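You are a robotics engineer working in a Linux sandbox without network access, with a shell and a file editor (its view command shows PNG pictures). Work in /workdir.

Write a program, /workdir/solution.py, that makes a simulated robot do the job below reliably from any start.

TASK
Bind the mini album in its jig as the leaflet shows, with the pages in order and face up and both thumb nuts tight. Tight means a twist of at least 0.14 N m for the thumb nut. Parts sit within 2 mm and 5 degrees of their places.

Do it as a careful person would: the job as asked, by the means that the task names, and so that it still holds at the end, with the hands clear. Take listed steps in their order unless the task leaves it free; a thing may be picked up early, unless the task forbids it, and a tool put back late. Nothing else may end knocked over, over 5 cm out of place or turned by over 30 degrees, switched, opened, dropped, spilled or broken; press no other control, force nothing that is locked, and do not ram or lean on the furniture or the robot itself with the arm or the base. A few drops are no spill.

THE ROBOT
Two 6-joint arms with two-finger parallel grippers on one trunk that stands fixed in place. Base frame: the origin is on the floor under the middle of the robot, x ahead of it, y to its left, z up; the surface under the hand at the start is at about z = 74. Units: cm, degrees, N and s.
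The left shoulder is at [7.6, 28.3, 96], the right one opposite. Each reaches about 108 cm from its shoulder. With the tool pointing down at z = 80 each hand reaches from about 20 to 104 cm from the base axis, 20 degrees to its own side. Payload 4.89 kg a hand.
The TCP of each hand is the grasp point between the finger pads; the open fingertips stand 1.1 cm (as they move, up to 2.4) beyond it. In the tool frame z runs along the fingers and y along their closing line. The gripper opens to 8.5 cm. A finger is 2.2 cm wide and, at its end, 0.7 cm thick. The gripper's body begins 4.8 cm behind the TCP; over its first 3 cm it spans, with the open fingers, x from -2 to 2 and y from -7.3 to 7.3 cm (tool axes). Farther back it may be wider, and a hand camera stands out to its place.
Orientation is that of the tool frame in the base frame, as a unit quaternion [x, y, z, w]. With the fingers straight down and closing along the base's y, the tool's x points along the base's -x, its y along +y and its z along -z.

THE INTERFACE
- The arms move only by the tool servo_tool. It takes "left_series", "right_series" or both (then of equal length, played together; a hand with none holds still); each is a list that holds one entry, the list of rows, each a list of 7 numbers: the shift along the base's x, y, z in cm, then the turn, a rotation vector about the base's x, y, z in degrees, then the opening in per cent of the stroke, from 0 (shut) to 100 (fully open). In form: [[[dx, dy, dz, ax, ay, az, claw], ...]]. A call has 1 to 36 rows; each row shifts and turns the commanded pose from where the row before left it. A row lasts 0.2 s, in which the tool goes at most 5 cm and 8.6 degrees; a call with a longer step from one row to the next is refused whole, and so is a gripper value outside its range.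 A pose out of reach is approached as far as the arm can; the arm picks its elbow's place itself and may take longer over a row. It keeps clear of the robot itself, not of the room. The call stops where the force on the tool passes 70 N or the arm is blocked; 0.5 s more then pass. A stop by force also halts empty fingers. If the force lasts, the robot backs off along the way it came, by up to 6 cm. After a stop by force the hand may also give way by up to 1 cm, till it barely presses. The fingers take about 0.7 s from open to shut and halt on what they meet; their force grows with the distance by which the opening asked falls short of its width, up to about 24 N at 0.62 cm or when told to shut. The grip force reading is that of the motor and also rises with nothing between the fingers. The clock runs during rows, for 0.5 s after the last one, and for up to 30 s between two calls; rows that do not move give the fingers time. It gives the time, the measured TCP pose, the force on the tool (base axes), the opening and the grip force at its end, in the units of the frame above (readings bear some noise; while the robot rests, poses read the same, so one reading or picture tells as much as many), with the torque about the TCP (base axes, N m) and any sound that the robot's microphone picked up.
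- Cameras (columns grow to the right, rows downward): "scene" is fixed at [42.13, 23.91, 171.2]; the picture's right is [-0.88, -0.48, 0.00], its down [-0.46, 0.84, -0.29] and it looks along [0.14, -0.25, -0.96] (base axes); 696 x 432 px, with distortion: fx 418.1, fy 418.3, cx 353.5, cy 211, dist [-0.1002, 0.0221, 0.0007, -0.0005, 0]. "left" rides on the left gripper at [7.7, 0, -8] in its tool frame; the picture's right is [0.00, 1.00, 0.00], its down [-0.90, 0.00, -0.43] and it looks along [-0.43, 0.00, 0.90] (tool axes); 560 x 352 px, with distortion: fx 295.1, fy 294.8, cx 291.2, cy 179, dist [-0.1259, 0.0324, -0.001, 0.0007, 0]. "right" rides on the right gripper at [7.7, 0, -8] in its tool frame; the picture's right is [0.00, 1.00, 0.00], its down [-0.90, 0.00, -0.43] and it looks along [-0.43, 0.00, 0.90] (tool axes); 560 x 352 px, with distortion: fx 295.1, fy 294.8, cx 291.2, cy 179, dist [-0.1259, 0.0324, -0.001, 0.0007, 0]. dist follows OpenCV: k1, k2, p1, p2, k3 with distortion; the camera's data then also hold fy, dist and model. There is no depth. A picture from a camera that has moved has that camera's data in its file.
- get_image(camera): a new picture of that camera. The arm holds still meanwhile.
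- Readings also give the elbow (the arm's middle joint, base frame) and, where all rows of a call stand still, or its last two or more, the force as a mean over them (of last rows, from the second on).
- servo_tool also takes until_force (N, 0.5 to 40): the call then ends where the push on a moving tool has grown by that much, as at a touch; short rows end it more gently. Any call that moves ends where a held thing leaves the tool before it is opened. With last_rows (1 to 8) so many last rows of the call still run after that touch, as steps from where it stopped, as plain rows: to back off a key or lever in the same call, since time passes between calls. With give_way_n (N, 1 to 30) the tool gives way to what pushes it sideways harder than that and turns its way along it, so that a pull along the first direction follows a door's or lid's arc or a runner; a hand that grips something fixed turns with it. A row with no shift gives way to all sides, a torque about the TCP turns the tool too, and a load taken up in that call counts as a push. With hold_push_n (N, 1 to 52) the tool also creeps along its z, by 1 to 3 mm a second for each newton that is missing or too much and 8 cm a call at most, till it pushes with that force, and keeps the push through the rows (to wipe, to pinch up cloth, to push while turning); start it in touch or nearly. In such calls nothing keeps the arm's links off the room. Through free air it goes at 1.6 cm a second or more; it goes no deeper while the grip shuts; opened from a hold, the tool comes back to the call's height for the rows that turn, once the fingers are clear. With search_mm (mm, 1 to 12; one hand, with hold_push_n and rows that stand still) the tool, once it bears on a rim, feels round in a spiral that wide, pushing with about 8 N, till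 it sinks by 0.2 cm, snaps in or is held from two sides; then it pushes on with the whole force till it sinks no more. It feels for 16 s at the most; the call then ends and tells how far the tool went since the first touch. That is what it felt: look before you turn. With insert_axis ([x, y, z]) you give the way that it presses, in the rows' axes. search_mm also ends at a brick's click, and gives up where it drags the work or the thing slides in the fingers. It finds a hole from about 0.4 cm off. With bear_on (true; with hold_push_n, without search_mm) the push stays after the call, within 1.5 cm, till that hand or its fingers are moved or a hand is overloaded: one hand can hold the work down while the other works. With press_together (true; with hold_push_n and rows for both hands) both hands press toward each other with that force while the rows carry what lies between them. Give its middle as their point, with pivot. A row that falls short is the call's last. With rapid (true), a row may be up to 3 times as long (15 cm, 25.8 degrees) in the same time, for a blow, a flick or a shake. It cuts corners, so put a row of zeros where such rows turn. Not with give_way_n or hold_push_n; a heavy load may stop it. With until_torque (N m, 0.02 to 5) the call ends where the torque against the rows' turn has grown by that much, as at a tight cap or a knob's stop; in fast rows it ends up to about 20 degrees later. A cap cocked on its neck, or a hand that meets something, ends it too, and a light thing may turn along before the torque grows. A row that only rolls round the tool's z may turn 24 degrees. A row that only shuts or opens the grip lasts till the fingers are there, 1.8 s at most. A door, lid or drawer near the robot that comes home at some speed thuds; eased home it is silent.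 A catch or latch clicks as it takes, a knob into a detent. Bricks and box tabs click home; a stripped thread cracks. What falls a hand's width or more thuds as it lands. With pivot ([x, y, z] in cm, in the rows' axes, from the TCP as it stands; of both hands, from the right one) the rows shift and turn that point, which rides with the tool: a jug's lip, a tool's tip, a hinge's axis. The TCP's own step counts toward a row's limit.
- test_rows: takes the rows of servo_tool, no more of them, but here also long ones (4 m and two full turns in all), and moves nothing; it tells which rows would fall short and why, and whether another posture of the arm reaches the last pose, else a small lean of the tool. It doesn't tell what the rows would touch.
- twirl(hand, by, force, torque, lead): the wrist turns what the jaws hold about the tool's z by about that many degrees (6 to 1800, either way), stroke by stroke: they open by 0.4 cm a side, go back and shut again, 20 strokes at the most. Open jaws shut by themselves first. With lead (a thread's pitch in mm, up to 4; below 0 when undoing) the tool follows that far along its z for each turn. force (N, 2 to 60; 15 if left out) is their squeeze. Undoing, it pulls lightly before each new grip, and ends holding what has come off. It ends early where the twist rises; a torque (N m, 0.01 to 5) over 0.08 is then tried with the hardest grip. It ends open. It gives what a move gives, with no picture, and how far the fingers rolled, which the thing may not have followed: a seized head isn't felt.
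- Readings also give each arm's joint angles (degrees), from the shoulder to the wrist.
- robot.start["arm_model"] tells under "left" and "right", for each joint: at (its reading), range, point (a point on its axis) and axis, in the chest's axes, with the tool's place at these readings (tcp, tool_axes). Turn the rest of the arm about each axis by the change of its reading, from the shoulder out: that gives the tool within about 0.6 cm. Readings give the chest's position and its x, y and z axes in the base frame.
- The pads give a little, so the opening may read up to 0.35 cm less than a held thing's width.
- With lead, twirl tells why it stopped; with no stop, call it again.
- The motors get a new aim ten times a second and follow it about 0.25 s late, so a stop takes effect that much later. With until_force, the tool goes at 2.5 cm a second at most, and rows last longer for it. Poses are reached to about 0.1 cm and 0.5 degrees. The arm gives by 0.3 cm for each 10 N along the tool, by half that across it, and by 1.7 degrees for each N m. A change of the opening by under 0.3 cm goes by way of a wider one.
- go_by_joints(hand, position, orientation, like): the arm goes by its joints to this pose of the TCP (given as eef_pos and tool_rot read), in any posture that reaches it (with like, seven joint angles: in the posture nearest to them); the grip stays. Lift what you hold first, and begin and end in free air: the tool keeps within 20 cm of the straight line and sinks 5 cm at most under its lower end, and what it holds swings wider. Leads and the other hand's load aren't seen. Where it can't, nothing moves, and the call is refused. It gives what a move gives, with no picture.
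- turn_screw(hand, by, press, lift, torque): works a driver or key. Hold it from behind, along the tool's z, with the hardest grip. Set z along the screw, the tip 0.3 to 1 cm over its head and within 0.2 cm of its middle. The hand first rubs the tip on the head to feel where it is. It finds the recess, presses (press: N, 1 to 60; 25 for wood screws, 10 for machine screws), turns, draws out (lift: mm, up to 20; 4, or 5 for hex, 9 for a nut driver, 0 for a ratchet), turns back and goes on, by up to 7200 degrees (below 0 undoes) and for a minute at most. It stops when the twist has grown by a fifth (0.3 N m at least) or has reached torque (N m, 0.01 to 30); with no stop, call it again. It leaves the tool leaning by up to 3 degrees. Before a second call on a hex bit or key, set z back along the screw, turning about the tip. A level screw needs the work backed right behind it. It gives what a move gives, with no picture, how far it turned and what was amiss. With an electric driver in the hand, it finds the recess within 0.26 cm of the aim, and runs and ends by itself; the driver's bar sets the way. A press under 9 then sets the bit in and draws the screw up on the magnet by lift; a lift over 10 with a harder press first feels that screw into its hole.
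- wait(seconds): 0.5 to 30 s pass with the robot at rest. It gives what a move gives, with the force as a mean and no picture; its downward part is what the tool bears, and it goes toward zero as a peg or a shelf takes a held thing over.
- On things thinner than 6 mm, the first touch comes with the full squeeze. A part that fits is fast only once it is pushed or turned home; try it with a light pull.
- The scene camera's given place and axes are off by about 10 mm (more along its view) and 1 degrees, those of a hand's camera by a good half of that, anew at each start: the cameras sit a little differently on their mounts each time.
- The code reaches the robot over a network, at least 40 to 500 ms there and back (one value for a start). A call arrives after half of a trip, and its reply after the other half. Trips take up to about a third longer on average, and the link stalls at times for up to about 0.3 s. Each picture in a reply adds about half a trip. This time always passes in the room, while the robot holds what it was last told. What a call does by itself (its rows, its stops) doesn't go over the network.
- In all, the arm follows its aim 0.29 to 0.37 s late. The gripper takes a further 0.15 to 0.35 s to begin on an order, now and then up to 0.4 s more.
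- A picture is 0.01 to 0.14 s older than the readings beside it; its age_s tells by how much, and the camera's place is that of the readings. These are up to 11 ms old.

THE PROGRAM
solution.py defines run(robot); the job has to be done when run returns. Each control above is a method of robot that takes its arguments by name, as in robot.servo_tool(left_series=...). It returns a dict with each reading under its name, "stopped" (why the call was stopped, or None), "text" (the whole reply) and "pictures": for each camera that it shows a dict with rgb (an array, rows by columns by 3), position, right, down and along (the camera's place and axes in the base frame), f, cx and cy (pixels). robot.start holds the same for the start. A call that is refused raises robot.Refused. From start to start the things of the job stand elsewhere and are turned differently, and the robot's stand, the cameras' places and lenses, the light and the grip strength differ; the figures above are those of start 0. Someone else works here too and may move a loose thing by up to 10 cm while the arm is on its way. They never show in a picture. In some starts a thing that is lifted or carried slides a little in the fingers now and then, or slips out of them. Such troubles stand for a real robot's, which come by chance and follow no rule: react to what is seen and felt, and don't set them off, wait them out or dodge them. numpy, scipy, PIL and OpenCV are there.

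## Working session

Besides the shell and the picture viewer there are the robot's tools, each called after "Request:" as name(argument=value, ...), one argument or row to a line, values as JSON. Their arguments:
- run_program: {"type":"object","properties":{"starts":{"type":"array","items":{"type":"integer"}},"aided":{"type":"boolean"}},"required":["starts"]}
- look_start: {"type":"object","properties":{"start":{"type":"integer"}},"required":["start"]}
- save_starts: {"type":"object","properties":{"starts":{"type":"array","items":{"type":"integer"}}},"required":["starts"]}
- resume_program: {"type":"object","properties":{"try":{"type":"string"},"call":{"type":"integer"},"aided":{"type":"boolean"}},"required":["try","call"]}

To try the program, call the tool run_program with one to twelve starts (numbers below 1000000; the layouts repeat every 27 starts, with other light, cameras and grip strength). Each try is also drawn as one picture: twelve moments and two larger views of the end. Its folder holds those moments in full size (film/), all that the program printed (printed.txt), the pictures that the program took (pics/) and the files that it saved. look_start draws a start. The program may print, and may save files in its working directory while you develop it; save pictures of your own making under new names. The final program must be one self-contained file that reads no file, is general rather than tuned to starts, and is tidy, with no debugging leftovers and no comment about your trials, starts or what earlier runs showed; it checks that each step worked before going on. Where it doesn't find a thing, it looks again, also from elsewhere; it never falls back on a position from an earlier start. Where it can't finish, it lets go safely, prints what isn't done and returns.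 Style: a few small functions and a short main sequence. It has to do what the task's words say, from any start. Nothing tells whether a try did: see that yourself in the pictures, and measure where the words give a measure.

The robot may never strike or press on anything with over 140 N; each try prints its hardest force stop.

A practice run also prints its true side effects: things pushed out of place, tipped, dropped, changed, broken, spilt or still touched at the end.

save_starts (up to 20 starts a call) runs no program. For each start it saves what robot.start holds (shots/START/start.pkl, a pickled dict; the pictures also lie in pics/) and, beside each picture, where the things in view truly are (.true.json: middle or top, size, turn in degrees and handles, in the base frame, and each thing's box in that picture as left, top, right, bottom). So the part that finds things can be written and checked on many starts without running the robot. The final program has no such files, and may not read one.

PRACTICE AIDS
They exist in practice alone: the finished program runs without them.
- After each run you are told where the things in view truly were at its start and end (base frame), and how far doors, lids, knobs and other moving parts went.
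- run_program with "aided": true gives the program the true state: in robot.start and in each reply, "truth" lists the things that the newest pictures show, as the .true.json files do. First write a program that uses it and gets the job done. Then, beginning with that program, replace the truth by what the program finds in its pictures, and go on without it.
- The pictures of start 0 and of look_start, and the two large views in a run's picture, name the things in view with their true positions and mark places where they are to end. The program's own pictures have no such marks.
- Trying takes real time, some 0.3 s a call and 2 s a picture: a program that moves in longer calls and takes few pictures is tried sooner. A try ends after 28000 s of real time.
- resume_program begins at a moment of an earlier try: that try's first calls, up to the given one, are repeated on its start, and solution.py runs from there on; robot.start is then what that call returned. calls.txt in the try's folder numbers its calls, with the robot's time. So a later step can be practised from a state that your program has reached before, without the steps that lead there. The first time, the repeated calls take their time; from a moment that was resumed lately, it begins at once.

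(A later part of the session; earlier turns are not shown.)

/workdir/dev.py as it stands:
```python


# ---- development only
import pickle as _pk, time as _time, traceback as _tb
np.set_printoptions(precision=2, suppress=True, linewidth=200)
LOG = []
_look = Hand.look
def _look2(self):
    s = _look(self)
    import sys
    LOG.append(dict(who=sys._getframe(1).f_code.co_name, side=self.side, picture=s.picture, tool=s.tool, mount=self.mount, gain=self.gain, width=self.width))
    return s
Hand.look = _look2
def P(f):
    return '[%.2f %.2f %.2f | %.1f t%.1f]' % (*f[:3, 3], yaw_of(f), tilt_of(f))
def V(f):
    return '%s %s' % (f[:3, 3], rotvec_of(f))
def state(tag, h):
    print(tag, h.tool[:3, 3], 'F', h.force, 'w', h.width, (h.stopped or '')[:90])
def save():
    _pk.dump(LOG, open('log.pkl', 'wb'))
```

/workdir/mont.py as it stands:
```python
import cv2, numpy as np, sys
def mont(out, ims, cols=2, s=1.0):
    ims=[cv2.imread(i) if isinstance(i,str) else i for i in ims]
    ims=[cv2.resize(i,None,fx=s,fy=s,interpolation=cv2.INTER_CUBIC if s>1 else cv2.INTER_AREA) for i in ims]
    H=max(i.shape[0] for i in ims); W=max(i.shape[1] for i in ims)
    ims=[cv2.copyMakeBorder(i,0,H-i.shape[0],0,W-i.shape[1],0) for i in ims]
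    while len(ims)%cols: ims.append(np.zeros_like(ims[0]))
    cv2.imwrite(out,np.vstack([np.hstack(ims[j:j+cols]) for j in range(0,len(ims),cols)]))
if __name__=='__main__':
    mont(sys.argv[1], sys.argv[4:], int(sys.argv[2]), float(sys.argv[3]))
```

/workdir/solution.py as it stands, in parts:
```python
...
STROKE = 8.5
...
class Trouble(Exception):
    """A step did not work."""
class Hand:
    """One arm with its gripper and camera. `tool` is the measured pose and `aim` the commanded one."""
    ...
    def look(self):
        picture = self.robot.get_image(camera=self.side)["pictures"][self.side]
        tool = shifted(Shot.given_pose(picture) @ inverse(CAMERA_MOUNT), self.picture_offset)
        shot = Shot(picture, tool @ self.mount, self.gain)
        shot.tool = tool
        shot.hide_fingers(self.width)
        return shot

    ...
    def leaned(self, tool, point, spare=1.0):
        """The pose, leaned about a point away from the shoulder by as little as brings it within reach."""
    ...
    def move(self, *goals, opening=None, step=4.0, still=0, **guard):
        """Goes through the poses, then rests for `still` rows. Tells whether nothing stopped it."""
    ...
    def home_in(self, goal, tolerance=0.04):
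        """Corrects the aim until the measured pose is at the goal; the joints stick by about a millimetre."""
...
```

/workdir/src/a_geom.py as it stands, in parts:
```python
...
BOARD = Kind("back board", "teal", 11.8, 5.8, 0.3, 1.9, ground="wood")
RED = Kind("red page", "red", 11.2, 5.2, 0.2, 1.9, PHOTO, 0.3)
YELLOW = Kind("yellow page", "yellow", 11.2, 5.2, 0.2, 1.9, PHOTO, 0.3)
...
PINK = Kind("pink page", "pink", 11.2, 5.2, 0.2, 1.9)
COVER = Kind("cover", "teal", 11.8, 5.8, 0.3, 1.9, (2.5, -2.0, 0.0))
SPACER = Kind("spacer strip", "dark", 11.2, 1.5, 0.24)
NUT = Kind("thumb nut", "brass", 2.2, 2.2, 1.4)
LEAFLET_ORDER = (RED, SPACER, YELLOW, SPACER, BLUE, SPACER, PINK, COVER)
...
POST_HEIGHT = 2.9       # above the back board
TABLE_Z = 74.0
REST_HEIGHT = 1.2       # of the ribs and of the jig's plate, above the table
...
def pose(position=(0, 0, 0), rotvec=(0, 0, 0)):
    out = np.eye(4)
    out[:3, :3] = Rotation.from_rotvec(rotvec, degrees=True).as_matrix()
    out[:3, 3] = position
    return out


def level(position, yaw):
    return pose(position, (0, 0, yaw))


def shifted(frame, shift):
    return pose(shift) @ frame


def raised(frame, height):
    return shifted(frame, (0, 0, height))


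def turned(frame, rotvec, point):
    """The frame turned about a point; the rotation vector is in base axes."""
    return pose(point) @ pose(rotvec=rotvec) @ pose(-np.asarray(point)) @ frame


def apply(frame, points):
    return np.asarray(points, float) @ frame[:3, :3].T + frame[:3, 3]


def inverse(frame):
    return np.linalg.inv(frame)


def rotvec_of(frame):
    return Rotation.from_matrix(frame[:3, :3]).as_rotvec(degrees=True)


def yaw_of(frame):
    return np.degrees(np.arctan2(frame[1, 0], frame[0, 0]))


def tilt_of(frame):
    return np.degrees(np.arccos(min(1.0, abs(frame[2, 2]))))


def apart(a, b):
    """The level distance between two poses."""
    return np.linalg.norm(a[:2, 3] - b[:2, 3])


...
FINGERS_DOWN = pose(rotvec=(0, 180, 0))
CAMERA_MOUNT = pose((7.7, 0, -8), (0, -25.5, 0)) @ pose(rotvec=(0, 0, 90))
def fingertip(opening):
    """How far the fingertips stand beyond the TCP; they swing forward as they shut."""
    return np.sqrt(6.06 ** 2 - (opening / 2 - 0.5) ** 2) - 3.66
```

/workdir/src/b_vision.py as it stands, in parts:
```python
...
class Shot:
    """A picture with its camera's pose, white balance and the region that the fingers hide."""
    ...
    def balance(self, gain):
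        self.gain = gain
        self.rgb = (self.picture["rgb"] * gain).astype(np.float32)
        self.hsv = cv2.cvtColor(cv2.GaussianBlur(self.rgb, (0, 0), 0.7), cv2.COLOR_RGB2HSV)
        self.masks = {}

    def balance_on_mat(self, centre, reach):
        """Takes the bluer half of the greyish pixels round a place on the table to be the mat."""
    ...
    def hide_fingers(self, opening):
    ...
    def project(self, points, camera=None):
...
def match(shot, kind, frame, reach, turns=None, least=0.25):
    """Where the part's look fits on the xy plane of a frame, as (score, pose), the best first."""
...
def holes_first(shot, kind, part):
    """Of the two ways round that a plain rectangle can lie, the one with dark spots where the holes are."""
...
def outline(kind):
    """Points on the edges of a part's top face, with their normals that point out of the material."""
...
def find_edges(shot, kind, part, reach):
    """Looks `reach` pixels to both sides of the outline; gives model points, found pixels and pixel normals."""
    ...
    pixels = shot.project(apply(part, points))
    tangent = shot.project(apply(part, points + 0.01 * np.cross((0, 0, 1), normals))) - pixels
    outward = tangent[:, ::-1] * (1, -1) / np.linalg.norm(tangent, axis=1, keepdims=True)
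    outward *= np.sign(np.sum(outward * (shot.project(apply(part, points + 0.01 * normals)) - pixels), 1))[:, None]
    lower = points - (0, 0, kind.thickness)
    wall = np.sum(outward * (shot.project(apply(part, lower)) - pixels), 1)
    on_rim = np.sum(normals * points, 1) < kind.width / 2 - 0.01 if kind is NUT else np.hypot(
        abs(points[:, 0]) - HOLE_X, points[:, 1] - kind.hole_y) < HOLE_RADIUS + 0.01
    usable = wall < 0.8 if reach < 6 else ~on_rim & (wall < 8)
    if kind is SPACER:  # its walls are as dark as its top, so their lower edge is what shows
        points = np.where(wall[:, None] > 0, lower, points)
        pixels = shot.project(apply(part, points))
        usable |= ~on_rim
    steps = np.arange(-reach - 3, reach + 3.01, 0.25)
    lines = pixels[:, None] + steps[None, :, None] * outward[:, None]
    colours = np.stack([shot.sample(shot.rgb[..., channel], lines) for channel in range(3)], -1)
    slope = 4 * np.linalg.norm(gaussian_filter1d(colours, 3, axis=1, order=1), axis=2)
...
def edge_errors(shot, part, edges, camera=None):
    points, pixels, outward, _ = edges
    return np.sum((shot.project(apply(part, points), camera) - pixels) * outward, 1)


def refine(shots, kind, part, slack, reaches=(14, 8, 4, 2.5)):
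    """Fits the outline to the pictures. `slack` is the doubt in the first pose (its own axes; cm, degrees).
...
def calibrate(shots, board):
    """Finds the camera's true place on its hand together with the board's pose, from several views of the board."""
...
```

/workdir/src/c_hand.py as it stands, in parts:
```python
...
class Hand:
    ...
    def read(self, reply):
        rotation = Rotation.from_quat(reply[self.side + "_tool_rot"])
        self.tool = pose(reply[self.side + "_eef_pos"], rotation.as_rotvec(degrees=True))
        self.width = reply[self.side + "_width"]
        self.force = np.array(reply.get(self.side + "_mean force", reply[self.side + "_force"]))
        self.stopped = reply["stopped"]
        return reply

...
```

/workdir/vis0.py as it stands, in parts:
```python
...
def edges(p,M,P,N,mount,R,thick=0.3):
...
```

```bash
cd /workdir; D=runs/005_start0; ls $D/pics/*right.png | tail -11 | tr '\n' ' '; python3 mont.py my/a.png 3 1 $(ls $D/pics/*right.png | tail -10 | sed -n '1,4p;6,10p'); sed -n 14,32p $D/calls.txt | tr '\n' ';'
```

```text
runs/005_start0/pics/016_right.png runs/005_start0/pics/018_right.png runs/005_start0/pics/025_right.png runs/005_start0/pics/027_right.png runs/005_start0/pics/042_right.png runs/005_start0/pics/050_right.png runs/005_start0/pics/052_right.png runs/005_start0/pics/059_right.png runs/005_start0/pics/062_right.png runs/005_start0/pics/079_right.png runs/005_start0/pics/087_right.png 14 17.3 s get_image;15 20.2 s servo_tool;16 20.3 s get_image;17 21.6 s servo_tool;18 23.2 s servo_tool;19 25.1 s servo_tool;20 27.0 s servo_tool;21 27.0 s get_image;22 29.0 s servo_tool;23 29.1 s get_image;24 30.6 s servo_tool;25 31.7 s servo_tool;26 32.8 s servo_tool;27 33.8 s servo_tool;28 34.9 s servo_tool;29 36.8 s servo_tool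;30 38.6 s servo_tool;31 40.5 s servo_tool;32 42.4 s servo_tool;
```

View /workdir/my/a.png

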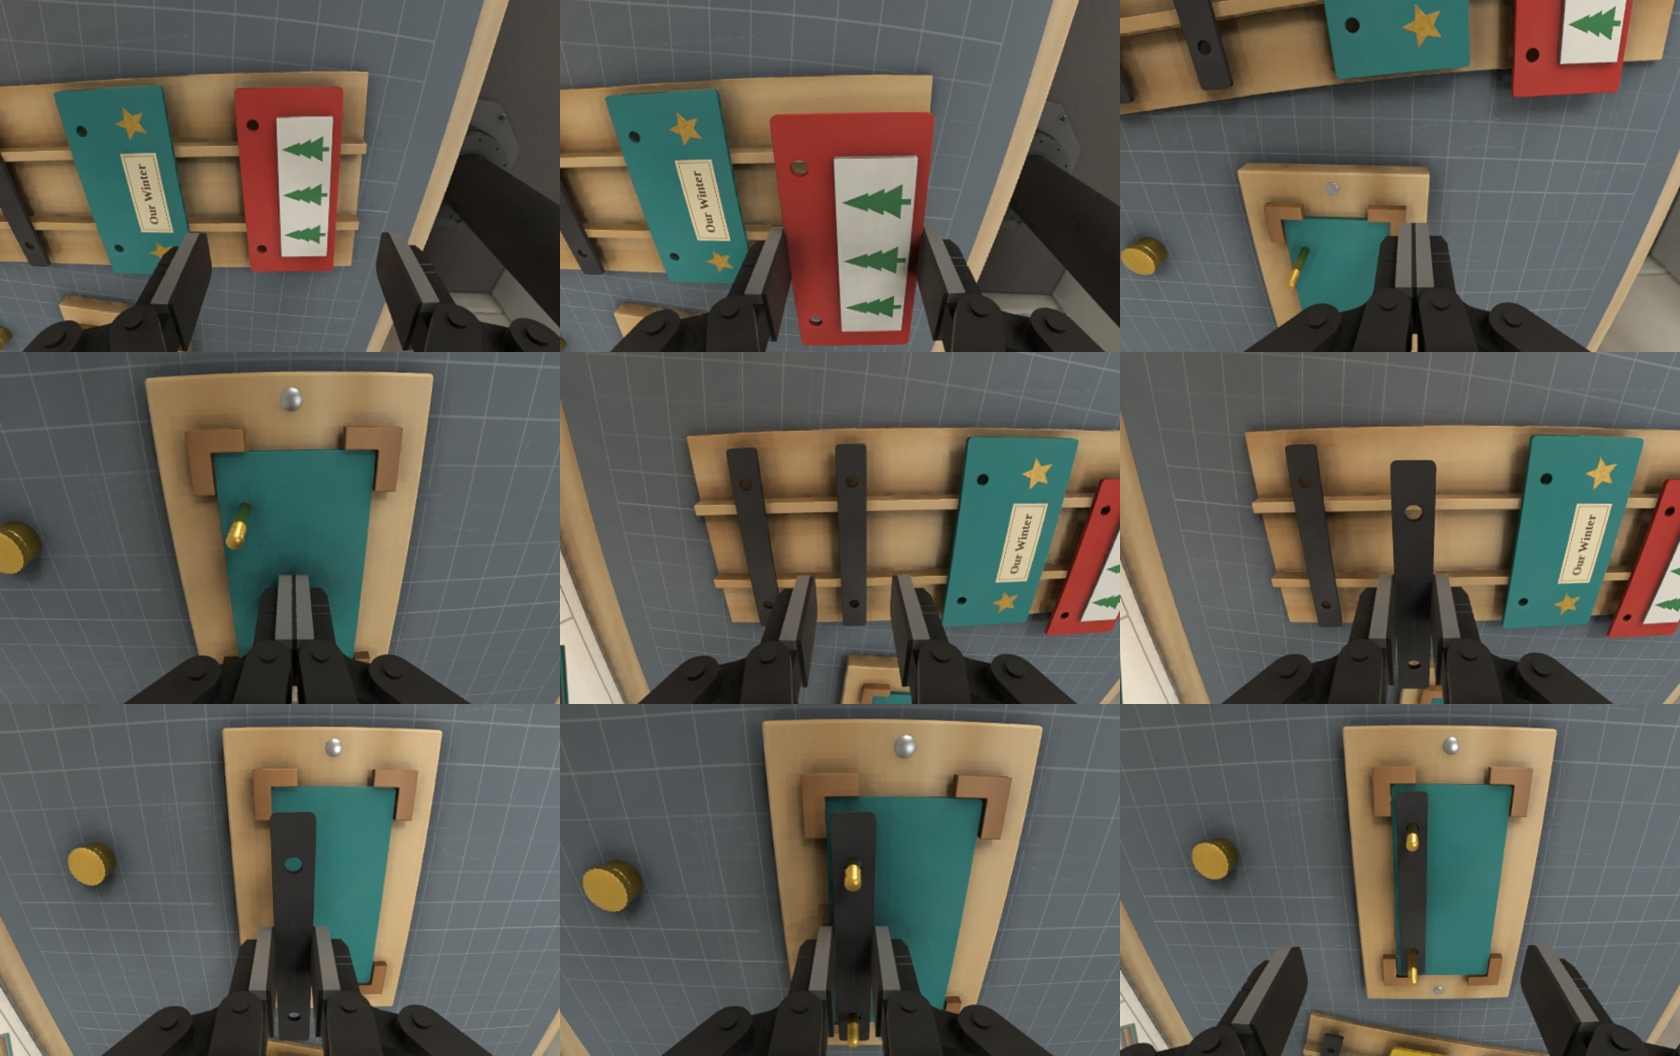

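```bash
cd /workdir; cat > off.py <<'E'
import pickle,glob,sys,time
for _f in sorted(glob.glob('/workdir/src/*.py')): exec(open(_f).read())
from mont import mont
np.set_printoptions(precision=2,suppress=True,linewidth=190)
def P(f): return '[%.2f %.2f %.2f | %.1f t%.1f]' % (*f[:3, 3], yaw_of(f), tilt_of(f))
def V(f): return '%s %s' % (f[:3, 3], rotvec_of(f))
def load(run):
    out=[]
    for e in pickle.load(open(glob.glob(f'/workdir/runs/{run}*/log.pkl')[0],'rb')):
        s=Shot(e['picture'],e['tool']@e['mount'],e['gain']); s.tool=e['tool']; s.hide_fingers(e['width']); s.e=e; out.append(s)
    return out
def draw(s,kind=None,part=None,edges=None,k=2):
    im=cv2.resize(s.picture['rgb'][...,::-1],None,fx=k,fy=k,interpolation=cv2.INTER_CUBIC)
    for c in cv2.findContours(cv2.resize(s.hidden,None,fx=k,fy=k),cv2.RETR_EXTERNAL,cv2.CHAIN_APPROX_SIMPLE)[0]: cv2.polylines(im,[c],True,(255,0,255),1)
    if part is not None:
        for u in s.project(apply(part,outline(kind)[0])): cv2.circle(im,tuple(np.round((u+.5)*k-.5).astype(int).tolist()),1,(0,255,0),-1)
    if edges is not None:
        for u in edges[1]: cv2.circle(im,tuple(np.round((u+.5)*k-.5).astype(int).tolist()),1,(0,0,255),-1)
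    return im
E
cat > /tmp/g.py <<'E'
exec(open('off.py').read())
S=load('005'); C=S[:7]; C[0].balance(C[1].gain)
B=[holes_first(s,BOARD,match(s,BOARD,level((66,-2,75.5),0),6)[0][1]) for s in C]
mount,board,err=calibrate(C,B)
print(V(inverse(CAMERA_MOUNT)@mount),P(board),err)
ims=[]
for s in C:
    s.camera=s.tool@mount
    e=find_edges(s,BOARD,board,2.5); r=edge_errors(s,board,e); p=e[0]
    o=[]
    for nm,k in (('+y',p[:,1]>2.8),('-y',p[:,1]<-2.8),('+x',p[:,0]>5.8),('-x',p[:,0]<-5.8)):
        o.append(f"{nm} {k.sum()} {np.mean(r[k]):.2f}/{np.std(r[k]):.2f}" if k.any() else nm+' none')
    print(*o,' cam',apply(inverse(board),s.camera[:3,3]),sep='  ')
    ims.append(draw(s,BOARD,None,e,1))
mont('my/a.png',ims[:6],3,1)
E
python3 /tmp/g.py
```

```text
[ 0.   -0.17  0.44] [-0.12 -0.27  0.58] [66.11 -2.03 75.43 | -90.2 t0.0] 0.17059414498217887
+y 14 0.03/0.14  -y 14 -0.77/0.18  +x 6 0.07/0.07  -x 6 0.18/0.26   cam  [-0.06 -7.83 23.62]
+y 13 -0.31/0.32  -y 14 -0.06/0.08  +x 6 -0.26/0.06  -x 6 0.23/0.20   cam  [-6.22 -4.42 16.56]
+y 14 -0.32/0.15  -y none  +x 6 0.13/0.09  -x 6 -0.05/0.30   cam  [ 0.13 -7.35 14.63]
+y 14 0.09/0.28  -y 14 -0.02/0.09  +x 6 0.40/0.04  -x 6 -0.07/0.17   cam  [-0.06 -1.27 17.23]
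+y 12 0.20/0.07  -y none  +x 6 -0.43/0.16  -x 6 0.05/0.02   cam  [ 7.55 -7.31 13.63]
+y 14 0.09/0.11  -y 14 0.20/0.07  +x 6 0.49/0.08  -x 6 0.04/0.11   cam  [ 0.49 -0.08 21.02]
+y 14 0.06/0.12  -y 14 0.11/0.08  +x 6 -0.07/0.17  -x 6 -0.24/0.06   cam  [ 7.47 -0.03 14.  ]
```

```bash
cd /workdir; sed -i 's/usable = wall < 0.8 if reach < 6/usable = wall < 0.35 if reach < 6/' src/b_vision.py; sed -i 's/1.9, PHOTO, 0.3)/1.9, PHOTO, 0.25)/; s/11.2, 1.5, 0.24)/11.2, 1.5, 0.25)/' src/a_geom.py
cat > src/d_job.py <<'E'


# ---------------------------------------------------------------- finding things

TRAVEL_Z = 83.0     # TCP height at which empty fingers pass over the posts
SPARE_REACH = 0.6
ATTEMPTS = 5


def note(*words):
    pass


class Bench:
    """What is known of the work: the jig, the stack in it and where loose parts were last seen."""

    def __init__(self, robot):
        self.robot = robot
        self.hands = [Hand(robot, "right"), Hand(robot, "left")]
        self.jig = None
        self.board = {}     # the back board's pose as each hand's camera measures it
        self.stack = []
        self.nuts_on = []
        self.seen = {}
        self.busy = None

    def use(self, hand):
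        """Clears the other hand out of the way."""
        if self.busy not in (None, hand):
            park(self.busy)
        self.busy = hand

    def seat(self, hand, kind):
        """Where the next part is to lie."""
        height = sum(part.thickness for part in self.stack) + kind.thickness
        return self.board[hand] @ pose((0, BOARD.hole_y - kind.hole_y, height))

    def post_top(self, hand):
        return self.board[hand][2, 3] + POST_HEIGHT

    def is_loose(self, kind, part):
        """Whether a sighting lies on the mat's part of the table and is not something already bound."""
        ahead, aside = part[:2, 3] - self.jig[:2, 3]
        if not (-22 < ahead < 22.5 and abs(aside) < 42):
            return False
        if kind is NUT:
            return all(apart(part, done) > 3.0 for done in self.nuts_on)
        if kind is SPACER and self.stack[-1:] == [SPACER]:
            return apart(part, self.jig @ pose((0, BOARD.hole_y, 0))) > 1.5
        return True


def travel(hand, goal, opening=None):
    """Moves the empty hand to a pose, rising over the work on the way."""
    way = [goal]
    if apart(hand.aim, goal) > 1.0 or abs(yaw_of(goal @ inverse(hand.aim))) > 10:
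        ends = [raised(end, max(0.0, TRAVEL_Z - end[2, 3])) for end in (hand.aim, goal)]
        way = [end for end, low in zip(ends, (hand.aim, goal)) if low[2, 3] < TRAVEL_Z - 0.5] + way
    if not hand.move(*way, opening=opening, step=4.5, still=1):
        raise Trouble(f"the {hand.side} arm was stopped on its way: {hand.stopped}")


def park(hand):
    travel(hand, level((52, 36 * hand.sign, 97), 0) @ FINGERS_DOWN)


def view(hand, target, yaw, height, tilt=0.0):
    """A tool pose from which the hand's camera sees a point."""
    tool = level(np.add(target, (0, 0, height)), yaw) @ FINGERS_DOWN
    return hand.leaned(turned(tool, tilt * tool[:3, 1], target), target)


def scene_shot(bench):
    shot = Shot(bench.robot.get_image(camera="scene")["pictures"]["scene"])
    shot.balance_on_mat(*(((75, 0), 25) if bench.jig is None else (bench.jig[:2, 3], 15)))
    return shot


def find_jig(bench):
    """Looks with the scene camera, then with the arms drawn aside, then with each hand from above."""
    def shots():
        yield scene_shot(bench)
        for hand in bench.hands:
            park(hand)
        yield scene_shot(bench)
        for hand in bench.hands:
            bench.use(hand)
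            travel(hand, view(hand, (72, 10 * hand.sign, TABLE_Z), 0, 28), STROKE)
            shot = hand.look()
            shot.balance_on_mat((75, 0), 25)
            yield shot

    for shot in shots():
        found = match(shot, BOARD, level((75, 0, TABLE_Z + REST_HEIGHT + BOARD.thickness), 0), 35, least=0.55)
        if found:
            return found[0][1]
    raise Trouble("the jig with the back board was not found")


def measure_jig(bench, hand):
    """Views the back board from several sides; that gives its pose and the true place of the hand's camera."""
    bench.use(hand)
    own = -90 * hand.sign
    for extra in (0, 2):
        shots, boards = [], []
        for yaw, height, tilt in ((0, 16, 0), (-0.6 * own, 9, 0), (0, 7, 0), (0, 8, 24),
                                  (own / 2, 8, -12), (own, 10, 22), (own, 7, 0)):
            centre = bench.jig[:3, 3]
            travel(hand, view(hand, centre, yaw, height + extra, tilt), STROKE)
            shot = hand.look()
            if not shots:
                shot.balance_on_mat(centre, 15)
                hand.gain = shot.gain
            found = match(shot, BOARD, level(centre, 0), 6, least=0.5)
            if found:
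                shots.append(shot)
                boards.append(found[0][1])
        if len(shots) < 6:
            continue
        first = holes_first(shots[-1], BOARD, refine(shots[-1:], BOARD, boards[-1], (2, 2, 1, 2, 2, 5))[0])
        boards = [board if board[:3, 0] @ first[:3, 0] > 0 else board @ level((0, 0, 0), 180) for board in boards]
        hand.mount, board, error = calibrate(shots, boards)
        note("mount", hand.side, V(inverse(CAMERA_MOUNT) @ hand.mount), P(board), round(error, 2))
        if error < 0.6:
            bench.jig = bench.board[hand] = board
            return
    raise Trouble(f"the {hand.side} camera could not measure the jig")


def sightings(bench, shot, kind):
    plane = level((*bench.jig[:2, 3], TABLE_Z + 1.4), 0)
    return [part for _, part in match(shot, kind, plane, 42, least=0.45) if bench.is_loose(kind, part)]


def overview(bench, hand, ahead=0.0, aside=17.0, height=22.0):
    bench.use(hand)
    travel(hand, view(hand, bench.jig[:3, 3] + (ahead, aside * hand.sign, 0), 0, height, 10), STROKE)
    return hand.look()


def guesses(bench, kind):
    """Places to look for a part: where it was last seen, then what new pictures from several places show."""
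    while bench.seen.get(kind):
        yield bench.seen[kind].pop(0)
    first = bench.busy or bench.hands[0]
    for place in ((0, 14, 24), (8, 3, 14), (8, 24, 14), (-8, 22, 14), (-8, 3, 14)):
        for hand in sorted(bench.hands, key=lambda hand: hand is not first):
            yield from sightings(bench, overview(bench, hand, *place), kind)


def survey(bench):
    bench.jig = find_jig(bench)
    for hand in bench.hands[::-1]:
        measure_jig(bench, hand)
        shot = overview(bench, hand)
        for kind in (*dict.fromkeys(LEAFLET_ORDER), NUT):
            known = bench.seen.setdefault(kind, [])
            known += [part for part in sightings(bench, shot, kind) if all(apart(part, other) > 2 for other in known)]
    for kind, known in bench.seen.items():
        known.sort(key=lambda part: part[0, 3])
        note(kind.name, *map(P, known))


def nearest_hand(bench, part):
    return bench.hands[int(part[1, 3] > 0)]


def grip_yaw(bench, hand, kind, part):
    """The tool's yaw that shuts the fingers across a part, with the camera on the hand's own side at the jig."""
    if kind is NUT:
        return 0.0
    return yaw_of(part) + (180 if np.sin(np.radians(yaw_of(bench.jig))) * hand.sign > 0 else 0)


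def upright_spacer(bench, part):
    """A spacer is the same from both ends: take it the way round that lies nearer to the jig's."""
    return part if part[:3, 0] @ bench.jig[:3, 0] > 0 else part @ level((0, 0, 0), 180)


def close_look(bench, hand, kind, guess):
    """Measures a loose part from close by. Gives None if it is not there."""
    bench.use(hand)
    on_rest = bench.board[hand][2, 3] - BOARD.thickness + kind.thickness
    usual = on_rest - REST_HEIGHT if kind is NUT else on_rest
    for _ in range(3):
        guess = upright_spacer(bench, guess) if kind is SPACER else guess
        target = (*guess[:2, 3], usual)
        travel(hand, view(hand, target, grip_yaw(bench, hand, kind, guess), 7), min(STROKE, kind.width + 3.0))
        shot = hand.look()
        found = [fit for fit in match(shot, kind, level(target, 0), 11, least=0.5) if bench.is_loose(kind, fit[1])]
        if not found:
            return None
        score, part = min(found, key=lambda fit: apart(fit[1], guess))
        if kind is PINK:
            part = holes_first(shot, kind, refine([shot], kind, part, (1, 1, 1, 3, 3, 5))[0])
        part = upright_spacer(bench, part) if kind is SPACER else part
        if apart(part, guess) < 2.0 and (kind is NUT or part[:3, 0] @ guess[:3, 0] > 0.95):
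            break
        guess = part
    if kind is NUT:
        part, agree = refine([shot], kind, part, (1, 1, 0.02, 0.01, 0.01, 0.01), (8, 4, 2.5))
    else:
        part, agree = refine([shot], kind, part, (1, 1, 1, 5, 5, 5))
        if abs(part[2, 3] - usual) < 0.3 and tilt_of(part) < 3:
            part, agree = refine([shot], kind, level((*part[:2, 3], usual), yaw_of(part)), (1, 1, 0.01, 0.01, 0.01, 5), (4, 2.5))
    note("look", kind.name, round(float(score), 2), P(part), round(agree, 2))
    return part if agree > 0.4 else None


def find(bench, kind):
    for guess in guesses(bench, kind):
        hand = nearest_hand(bench, guess)
        part = close_look(bench, hand, kind, guess)
        if part is not None:
            return hand, part
    raise Trouble(f"no loose {kind.name} was found")


# ---------------------------------------------------------------- flat parts

def finger_corners(tool, opening):
    return apply(tool, [(x, side * (opening / 2 + y), fingertip(opening)) for x in (-1.1, 1.1)
                        for side in (-1, 1) for y in (0, 0.7)])


def plan_grip(bench, hand, kind, part):
    """The tool's pose in the part's frame, leaned as little as brings both the part and its seat within reach."""
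    seat = raised(bench.seat(hand, kind), 4.5)
    straight = level((0, 0, 0), grip_yaw(bench, hand, kind, part) - yaw_of(part)) @ FINGERS_DOWN
    leans = sorted(((roll, pitch) for roll in range(-24, 25, 2) for pitch in range(-16, 17, 2)),
                   key=lambda lean: np.hypot(lean[0] * max(1.0, kind.width / 2.5), lean[1]))
    for roll, pitch in leans:
        grip = pose(rotvec=(roll, pitch, 0)) @ straight
        pads = apply(grip, [(0, side * kind.width / 2, fingertip(kind.width)) for side in (-1, 1)])
        grip = shifted(grip, -pads.mean(0) * (1, 1, 0) - (0, 0, pads[:, 2].max() + kind.thickness + DEPTH))
        unrolled = turned(grip, (-roll, 0, 0), (0, 0, 0))
        poses = raised(part @ grip, 3), seat @ grip, seat @ unrolled
        if min(map(hand.spare_reach, poses)) > SPARE_REACH:
            note("lean", roll, pitch)
            return grip
    raise Trouble(f"the {kind.name} is out of reach")


DEPTH = 0.35


def in_hand(hand, kind, held):
    """Measures where the held part sits in the tool's frame."""
    if abs(hand.width - kind.width) > 0.45:
        raise Trouble(f"the {kind.name} is not between the fingers")
    shot = hand.look()
    part, agree = refine([shot], kind, shot.tool @ held, (0.7, 0.3, 0.4, 8, 8, 2))
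    note("held", V(inverse(shot.tool @ held) @ part), round(agree, 2), (inverse(shot.tool) @ part)[:3, 3], hand.width)
    if agree < 0.4:
        raise Trouble(f"the {kind.name} sits badly between the fingers")
    return inverse(shot.tool) @ part


def pick(hand, kind, part, grip):
    """Grips a part and lifts it clear; gives its pose in the tool's frame."""
    goal = part @ grip
    above = goal @ pose((0, 0, -1.6))
    hand.move(above, opening=kind.width + 1.4, step=2.0, still=1)
    hand.move(goal, step=0.3, until_force=5)
    state("down", hand)
    hand.grip(0)
    state("grip", hand)
    held = inverse(hand.tool) @ part
    hand.move(raised(hand.aim, 1.0), raised(hand.aim, 3.0), step=1.0, still=1)
    return in_hand(hand, kind, held)


def thread(bench, hand, kind, held):
    """Carries the held part over the posts, lowers it along them and lets go just above its seat."""
    seat = bench.seat(hand, kind)
    entry = raised(seat, bench.post_top(hand) + kind.thickness - seat[2, 3])
    hover = raised(entry, 1.2) @ inverse(held)
    hand.move(raised(hand.aim, max(0.0, hover[2, 3] - hand.aim[2, 3])), hover, step=3.0, still=1)
    state("carried", hand)
    held = in_hand(hand, kind, held)
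    start = raised(entry, 0.2) @ inverse(held)
    hand.move(start, step=1.0, still=1)
    hand.home_in(start)
    hand.move(raised(hand.aim, -0.8), step=0.1, still=2, until_force=5)
    state("entered", hand)
    if hand.stopped:
        raise Trouble("caught")
    hand.move(raised(hand.aim, seat[2, 3] - (hand.tool @ held)[2, 3]), step=0.15, until_force=4)
    state("lowered %.2f" % ((hand.tool @ held)[2, 3] - seat[2, 3]), hand)
    hand.move(opening=kind.width + 0.7, still=4)
    hand.move(raised(hand.aim, 4.0), step=1.5)


def is_seated(bench, hand, kind):
    seat = bench.seat(hand, kind)
    travel(hand, view(hand, seat[:3, 3], grip_yaw(bench, hand, kind, seat), 7, 10), STROKE)
    part, agree = refine([hand.look()], kind, seat, (0.5, 0.5, 0.5, 5, 5, 3), (8, 4, 2.5))
    error = inverse(seat) @ part
    note("seated", V(error), round(agree, 2))
    return agree > 0.5 and np.hypot(*error[:2, 3]) < 0.25 and abs(error[2, 3]) < 0.35 and tilt_of(part) < 5


def add_to_stack(bench, kind):
    for _ in range(ATTEMPTS):
        hand, part = find(bench, kind)
        try:
            held = pick(hand, kind, part, plan_grip(bench, hand, kind, part))
            thread(bench, hand, kind, held)
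        except Trouble as trouble:
            note("TROUBLE", trouble)
            if hand.width > 0.5:
                raise
        if is_seated(bench, hand, kind):
            bench.stack.append(kind)
            return
    raise Trouble(f"the {kind.name} did not get onto the posts")
E
cat >> dev.py <<'E'
def note(*w):
    print(*w)
    if LOG: LOG[-1].setdefault('notes', []).append(' '.join(map(str, w)))
E
cat > exp2.py <<'E'

def main(robot):
    bench = Bench(robot)
    survey(bench)
    for kind in LEAFLET_ORDER:
        add_to_stack(bench, kind)
    hand, nut = find(bench, NUT)
    print('STATE', dict(mounts=[h.mount.tolist() for h in bench.hands], gains=[np.array(h.gain).tolist() for h in bench.hands], offs=[h.picture_offset.tolist() for h in bench.hands], boards=[bench.board[h].tolist() for h in bench.hands]))

def run(robot):
    try: main(robot)
    except Exception: print(_tb.format_exc())
    finally: save()
E
cat src/*.py dev.py exp2.py > solution.py
```

```text
(no output)
```

Request:
run_program(
  starts=[0,23],
)

```text
start 0: the program ran to its end; ended at 179 s after 120 calls; force stops 0; side effects: al strip0 is still touched; picture: runs/006_start0/film.png
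truly, at the start (base frame, cm): album page middle [54.5, -22.5, 75.4], turned -83.0 degrees; spacer strip middle [75.6, 15.8, 75.3], turned -106.0 degrees; album page middle [68.6, 17.9, 75.4], turned -106.0 degrees; spacer strip middle [71.9, -20.2, 75.3], turned -83.0 degrees; album page middle [52.5, 22.7, 75.4], turned -106.0 degrees; spacer strip middle [77.1, -19.5, 75.3], turned -83.0 degrees; album page middle [60.6, 20.3, 75.3], turned -106.0 degrees; album cover middle [63.4, -21.3, 75.3], turned -83.0 degrees; thumb nut middle [84.6, 25.1, 74.7], turned 131.0 degrees; thumb nut middle [79.4, -4.0, 74.7], turned -101.0 degrees; ribbed rest middle [65.4, -21.0, 74.6], turned -83.0 degrees; album back board middle [66.1, -2.0, 76.8], turned -90.0 degrees; ribbed rest middle [63.3, 19.5, 74.6], turned -106.0 degrees
truly, at the end (base frame, cm): album page middle [66.2, -2.0, 75.7], turned -90.0 degrees; spacer strip middle [67.9, -2.3, 78.5], turned -90.0 degrees; album page middle [66.2, -2.0, 76.2], turned -90.0 degrees; spacer strip middle [77.1, -19.5, 75.3], turned -83.0 degrees; album page middle [61.0, 20.1, 75.3], turned -107.0 degrees; album cover middle [63.4, -21.3, 75.3], turned -83.0 degrees; thumb nut middle [84.6, 25.1, 74.7], turned 131.0 degrees; thumb nut middle [79.4, -4.0, 74.7], turned -101.0 degrees; album back board middle [66.1, -2.1, 76.8], turned -90.0 degrees; ribbed rest middle [65.4, -21.0, 74.6], turned -83.0 degrees; ribbed rest middle [63.6, 19.3, 74.6], turned -106.0 degrees; leaflet middle [100.6, -2.1, 87.1], turned -90.0 degrees; house roof middle [68.7, -65.5, 77.9], turned -90.0 degrees; clock tower middle [56.7, -69.0, 76.0], turned -90.0 degrees
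3 -0.5] w 2.91 
grip [ 71.89 -20.18  77.22] F [ 0.   -0.14  0.14] w 1.49 
held [-0.04  0.04 -0.06] [-0.76 -0.09 -0.07] 1.0 [ 0.02 -0.02  1.79] 1.49
carried [67.89 -1.89 81.74] F [ 0.1 -0.3  0.3] w 1.49 
held [0.04 0.02 0.04] [ 0.14 -1.98 -0.12] 1.0 [ 0.07 -0.03  1.75] 1.49
entered [67.94 -2.09 79.89] F [ 0.1  -0.51  0.13] w 1.49 
lowered 1.52 [67.95 -2.07 79.26] F [-0.1 -0.8  0.2] w 1.49 stopped in row 6 (right hand): the force on the tool changed by as much as was asked; the 
seated [ 0.02 -0.06 -0.04] [1.5  2.24 0.07] 0.8
look yellow page 0.85 [68.58 17.64 75.36 | -107.7 t0.0] 0.86
lean 0 0
down [67.97 20.23 77.17] F [0.3 0.1 0.8] w 6.62 stopped in row 3 (left hand): the force on the tool changed by as much as was asked; the c
grip [68.16 20.35 77.98] F [ 2.54  1.41 12.81] w 2.81 
TROUBLE the yellow page is not between the fingers
seated [-0.   -0.2  -0.02] [-0.11  0.08 -0.23] 0.04
look yellow page 0.92 [68.12 17.29 75.36 | -91.0 t0.0] 0.89
lean 0 0
down [68.09 17.27 76.9 ] F [ 0.1 -0.2  1.7] w 6.65 
grip [68.14 17.26 77.24] F [-0.54  0.39  8.56] w 5.21 
held [-0.37 -0.06  0.21] [ 8.21  0.18 -0.98] 0.72 [ 0.41 -0.07  1.67] 5.21
carried [66.42 -2.33 81.26] F [ 0.5 -0.3 -0.1] w 5.21 
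held [-0.02 -0.01  0.07] [ 3.05  0.   -0.07] 0.68 [ 0.43 -0.09  1.6 ] 5.21
entered [66.52 -2.38 79.83] F [2.24 1.87 2.98] w 5.21 
lowered 2.12 [66.51 -2.37 79.78] F [ 0.2  0.5 -0.1] w 5.21 stopped in row 3 (left hand): the force on the tool changed by as much as was asked; the c
seated [0.01 0.06 0.2 ] [-0.14 -0.    0.22] 0.92
look spacer strip 0.89 [76.04 15.66 75.41 | -107.8 t0.0] 0.91
lean 0 0
down [75.98 15.55 77.19] F [ 0.2  1.3 -0.8] w 2.92 
grip [75.98 15.55 77.19] F [ 0.03  0.1  -0.03] w 1.47 
held [-0.04 -0.01 -0.03] [ 1.39 -1.18 -1.44] 0.97 [0.16 0.02 1.81] 1.47
carried [68.23 -2.15 81.56] F [0.1 0.5 0.1] w 1.47 
held [-0.12 -0.03  0.43] [-0.96  4.34 -0.41] 0.83 [ 0.29 -0.02  1.38] 1.47
entered [67.97 -2.33 80.33] F [0.6 1.7 1.4] w 1.47 stopped in row 4 (left hand): the force on the tool changed by as much as was asked; the c
TROUBLE caught
Traceback (most recent call last):
  File "solution.py", line 809, in run
    try: main(robot)
         ~~~~^^^^^^^
  File "solution.py", line 804, in main
    add_to_stack(bench, kind)
    ~~~~~~~~~~~~^^^^^^^^^^^^^
  File "solution.py", line 766, in add_to_stack
    thread(bench, hand, kind, held)
    ~~~~~~^^^^^^^^^^^^^^^^^^^^^^^^^
  File "solution.py", line 745, in thread
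    raise Trouble("caught")
<run_path>.Trouble: caught

start 23: the program ran to its end; ended at 79 s after 51 calls; force stops 0; side effects: al red is still touched; picture: runs/006_start23/film.png
truly, at the start (base frame, cm): album page middle [79.5, -19.9, 75.4], turned -90.0 degrees; spacer strip middle [100.0, 30.1, 75.3], turned -107.0 degrees; album page middle [93.0, 32.2, 75.4], turned -107.0 degrees; spacer strip middle [97.0, -20.0, 75.3], turned -90.0 degrees; album page middle [76.9, 37.1, 75.4], turned -107.0 degrees; spacer strip middle [102.3, -20.0, 75.3], turned -90.0 degrees; album page middle [85.0, 34.7, 75.3], turned -107.0 degrees; album cover middle [88.5, -19.9, 75.3], turned -90.0 degrees; thumb nut middle [69.7, 9.8, 74.7], turned 46.0 degrees; thumb nut middle [78.5, -7.0, 74.7], turned 79.0 degrees; ribbed rest middle [87.7, 33.8, 74.6], turned -107.0 degrees
truly, at the end (base frame, cm): album page middle [85.3, 6.5, 79.0], turned -90.0 degrees; spacer strip middle [100.0, 30.1, 75.3], turned -107.0 degrees; album page middle [93.0, 32.2, 75.4], turned -107.0 degrees; spacer strip middle [97.4, -20.0, 75.3], turned -90.0 degrees; album page middle [76.9, 37.1, 75.4], turned -107.0 degrees; spacer strip middle [102.7, -20.0, 75.3], turned -90.0 degrees; album page middle [85.0, 34.7, 75.3], turned -107.0 degrees; album cover middle [88.9, -19.9, 75.3], turned -90.0 degrees; thumb nut middle [69.7, 9.8, 74.7], turned 46.0 degrees; thumb nut middle [78.5, -7.0, 74.7], turned 79.0 degrees; album back board middle [86.1, 8.0, 76.8], turned -90.0 degrees; ribbed rest middle [90.8, -19.9, 74.6], turned -90.0 degrees; ribbed rest middle [87.7, 33.8, 74.6], turned -107.0 degrees; leaflet middle [120.3, 8.1, 87.1], turned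 -94.0 degrees
mount left [-0.17 -0.37 -1.23] [-0.69 -0.05 -0.2 ] [86.06 7.96 75.49 | -89.5 t0.0] 0.12
mount right [-0.65  0.02 -0.6 ] [-0.06 -0.17  0.16] [86.10 7.98 75.49 | -90.6 t0.0] 0.11
red page [79.35 -19.77 75.40 | -90.0 t0.0]
spacer strip [86.56 17.21 75.40 | 0.0 t0.0] [96.85 -20.27 75.40 | 90.0 t0.0] [99.56 29.21 75.40 | 75.0 t0.0] [102.10 -17.77 75.40 | 90.0 t0.0]
yellow page [92.81 32.21 75.40 | -105.0 t0.0]
blue page [76.81 37.21 75.40 | -105.0 t0.0]
pink page [84.81 34.71 75.40 | 75.0 t0.0]
cover [88.35 -20.02 75.40 | -90.0 t0.0]
thumb nut [79.06 -5.79 75.40 | 0.0 t0.0] [92.31 37.71 75.40 | 0.0 t0.0]
look red page 0.96 [79.51 -19.85 75.39 | -90.9 t0.0] 0.88
lean 2 12
down [ 79.55 -20.24  76.66] F [-0.3  0.   0. ] w 6.58 
grip [ 79.5  -20.24  76.72] F [-0.46  0.12  1.65] w 5.17 
held [ 0.31 -0.11  0.2 ] [ 8.38 -0.53 -0.62] 0.68 [0.16 0.14 1.12] 5.17
carried [85.68  5.53 80.66] F [-0.1 -0.4 -0.6] w 5.17 
held [ 0.07 -0.01  0.08] [ 1.77  0.36 -0.06] 0.64 [0.21 0.16 1.03] 5.17
entered [85.43  6.08 80.29] F [ 1.7 -0.9  3.1] w 5.17 stopped in row 5 (right hand): the force on the tool changed by as much as was asked; the 
TROUBLE caught
Traceback (most recent call last):
  File "solution.py", line 809, in run
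    try: main(robot)
         ~~~~^^^^^^^
  File "solution.py", line 804, in main
    add_to_stack(bench, kind)
    ~~~~~~~~~~~~^^^^^^^^^^^^^
  File "solution.py", line 766, in add_to_stack
    thread(bench, hand, kind, held)
    ~~~~~~^^^^^^^^^^^^^^^^^^^^^^^^^
  File "solution.py", line 745, in thread
    raise Trouble("caught")
<run_path>.Trouble: caught
```

```bash
cd /workdir; head -28 runs/006_start0/printed.txt | cut -c1-170; cat > /tmp/g.py <<'E'
exec(open('off.py').read())
S=load('006_start0'); T=load('006_start23')
print([(i,s.e['who']) for i,s in enumerate(S)][16:])
mont('my/a.png',[draw(s,k=1) for s in S[24:28]+S[29:30]+S[31:34]+T[-3:]+[T[7]]],3,1)
E
python3 /tmp/g.py
```

```text
mount left [0.45 0.22 0.13] [-0.33 -0.62  0.38] [66.10 -1.98 75.46 | -91.3 t0.0] 0.1
mount right [-0.13 -0.07  0.31] [0.08 0.18 0.08] [66.11 -2.02 75.54 | -89.6 t0.0] 0.11
red page [57.61 -22.27 75.40 | 95.0 t0.0]
spacer strip [71.86 -20.27 75.40 | 95.0 t0.0] [75.60 16.27 75.40 | 70.0 t0.0] [77.11 -19.77 75.40 | 100.0 t0.0]
yellow page [68.60 18.02 75.40 | -110.0 t0.0]
blue page
pink page [61.10 21.77 75.40 | 75.0 t0.0]
cover [63.61 -21.52 75.40 | -80.0 t0.0]
thumb nut [78.60 -3.73 75.40 | 0.0 t0.0] [84.35 24.52 75.40 | 0.0 t0.0]
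look red page 0.92 [54.50 -22.42 75.44 | -82.3 t0.0] 0.89
lean 0 0
down [ 54.34 -22.47  76.87] F [-0.1 -0.4  0.9] w 6.65 
grip [ 54.35 -22.47  76.88] F [ 0.02 -0.12  0.06] w 5.18 
held [ 0.04 -0.19  0.05] [ 4.02 -0.08  0.27] 0.68 [0.02 0.03 1.38] 5.18
carried [66.01 -2.11 81.25] F [0.1 0.3 0. ] w 5.18 
held [ 0.21 -0.08  0.17] [6.69 0.43 0.04] 0.72 [0.23 0.12 1.22] 5.18
entered [66.52 -1.88 78.81] F [-0.47 -0.09 -0.54] w 5.18 
lowered 1.13 [66.49 -1.88 78.05] F [-0.8 -0.4  1. ] w 5.18 stopped in row 8 (right hand): the force on the tool changed by as much as was asked; the 
seated [-0.02  0.08  0.12] [ 2.67  0.82 -0.09] 0.77
look spacer strip 0.9 [71.86 -20.24 75.49 | -82.2 t0.0] 0.97
lean 0 0
down [ 71.89 -20.19  77.21] F [-0.1 -0.3 -0.5] w 2.91 
grip [ 71.89 -20.18  77.22] F [ 0.   -0.14  0.14] w 1.49 
held [-0.04  0.04 -0.06] [-0.76 -0.09 -0.07] 1.0 [ 0.02 -0.02  1.79] 1.49
carried [67.89 -1.89 81.74] F [ 0.1 -0.3  0.3] w 1.49 
held [0.04 0.02 0.04] [ 0.14 -1.98 -0.12] 1.0 [ 0.07 -0.03  1.75] 1.49
entered [67.94 -2.09 79.89] F [ 0.1  -0.51  0.13] w 1.49 
lowered 1.52 [67.95 -2.07 79.26] F [-0.1 -0.8  0.2] w 1.49 stopped in row 6 (right hand): the force on the tool changed by as much as was asked; the 
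[(16, 'close_look'), (17, 'close_look'), (18, 'in_hand'), (19, 'in_hand'), (20, 'is_seated'), (21, 'close_look'), (22, 'in_hand'), (23, 'in_hand'), (24, 'is_seated'), (25, 'close_look'), (26, 'is_seated'), (27, 'overview'), (28, 'close_look'), (29, 'in_hand'), (30, 'in_hand'), (31, 'is_seated'), (32, 'close_look'), (33, 'in_hand'), (34, 'in_hand')]
```

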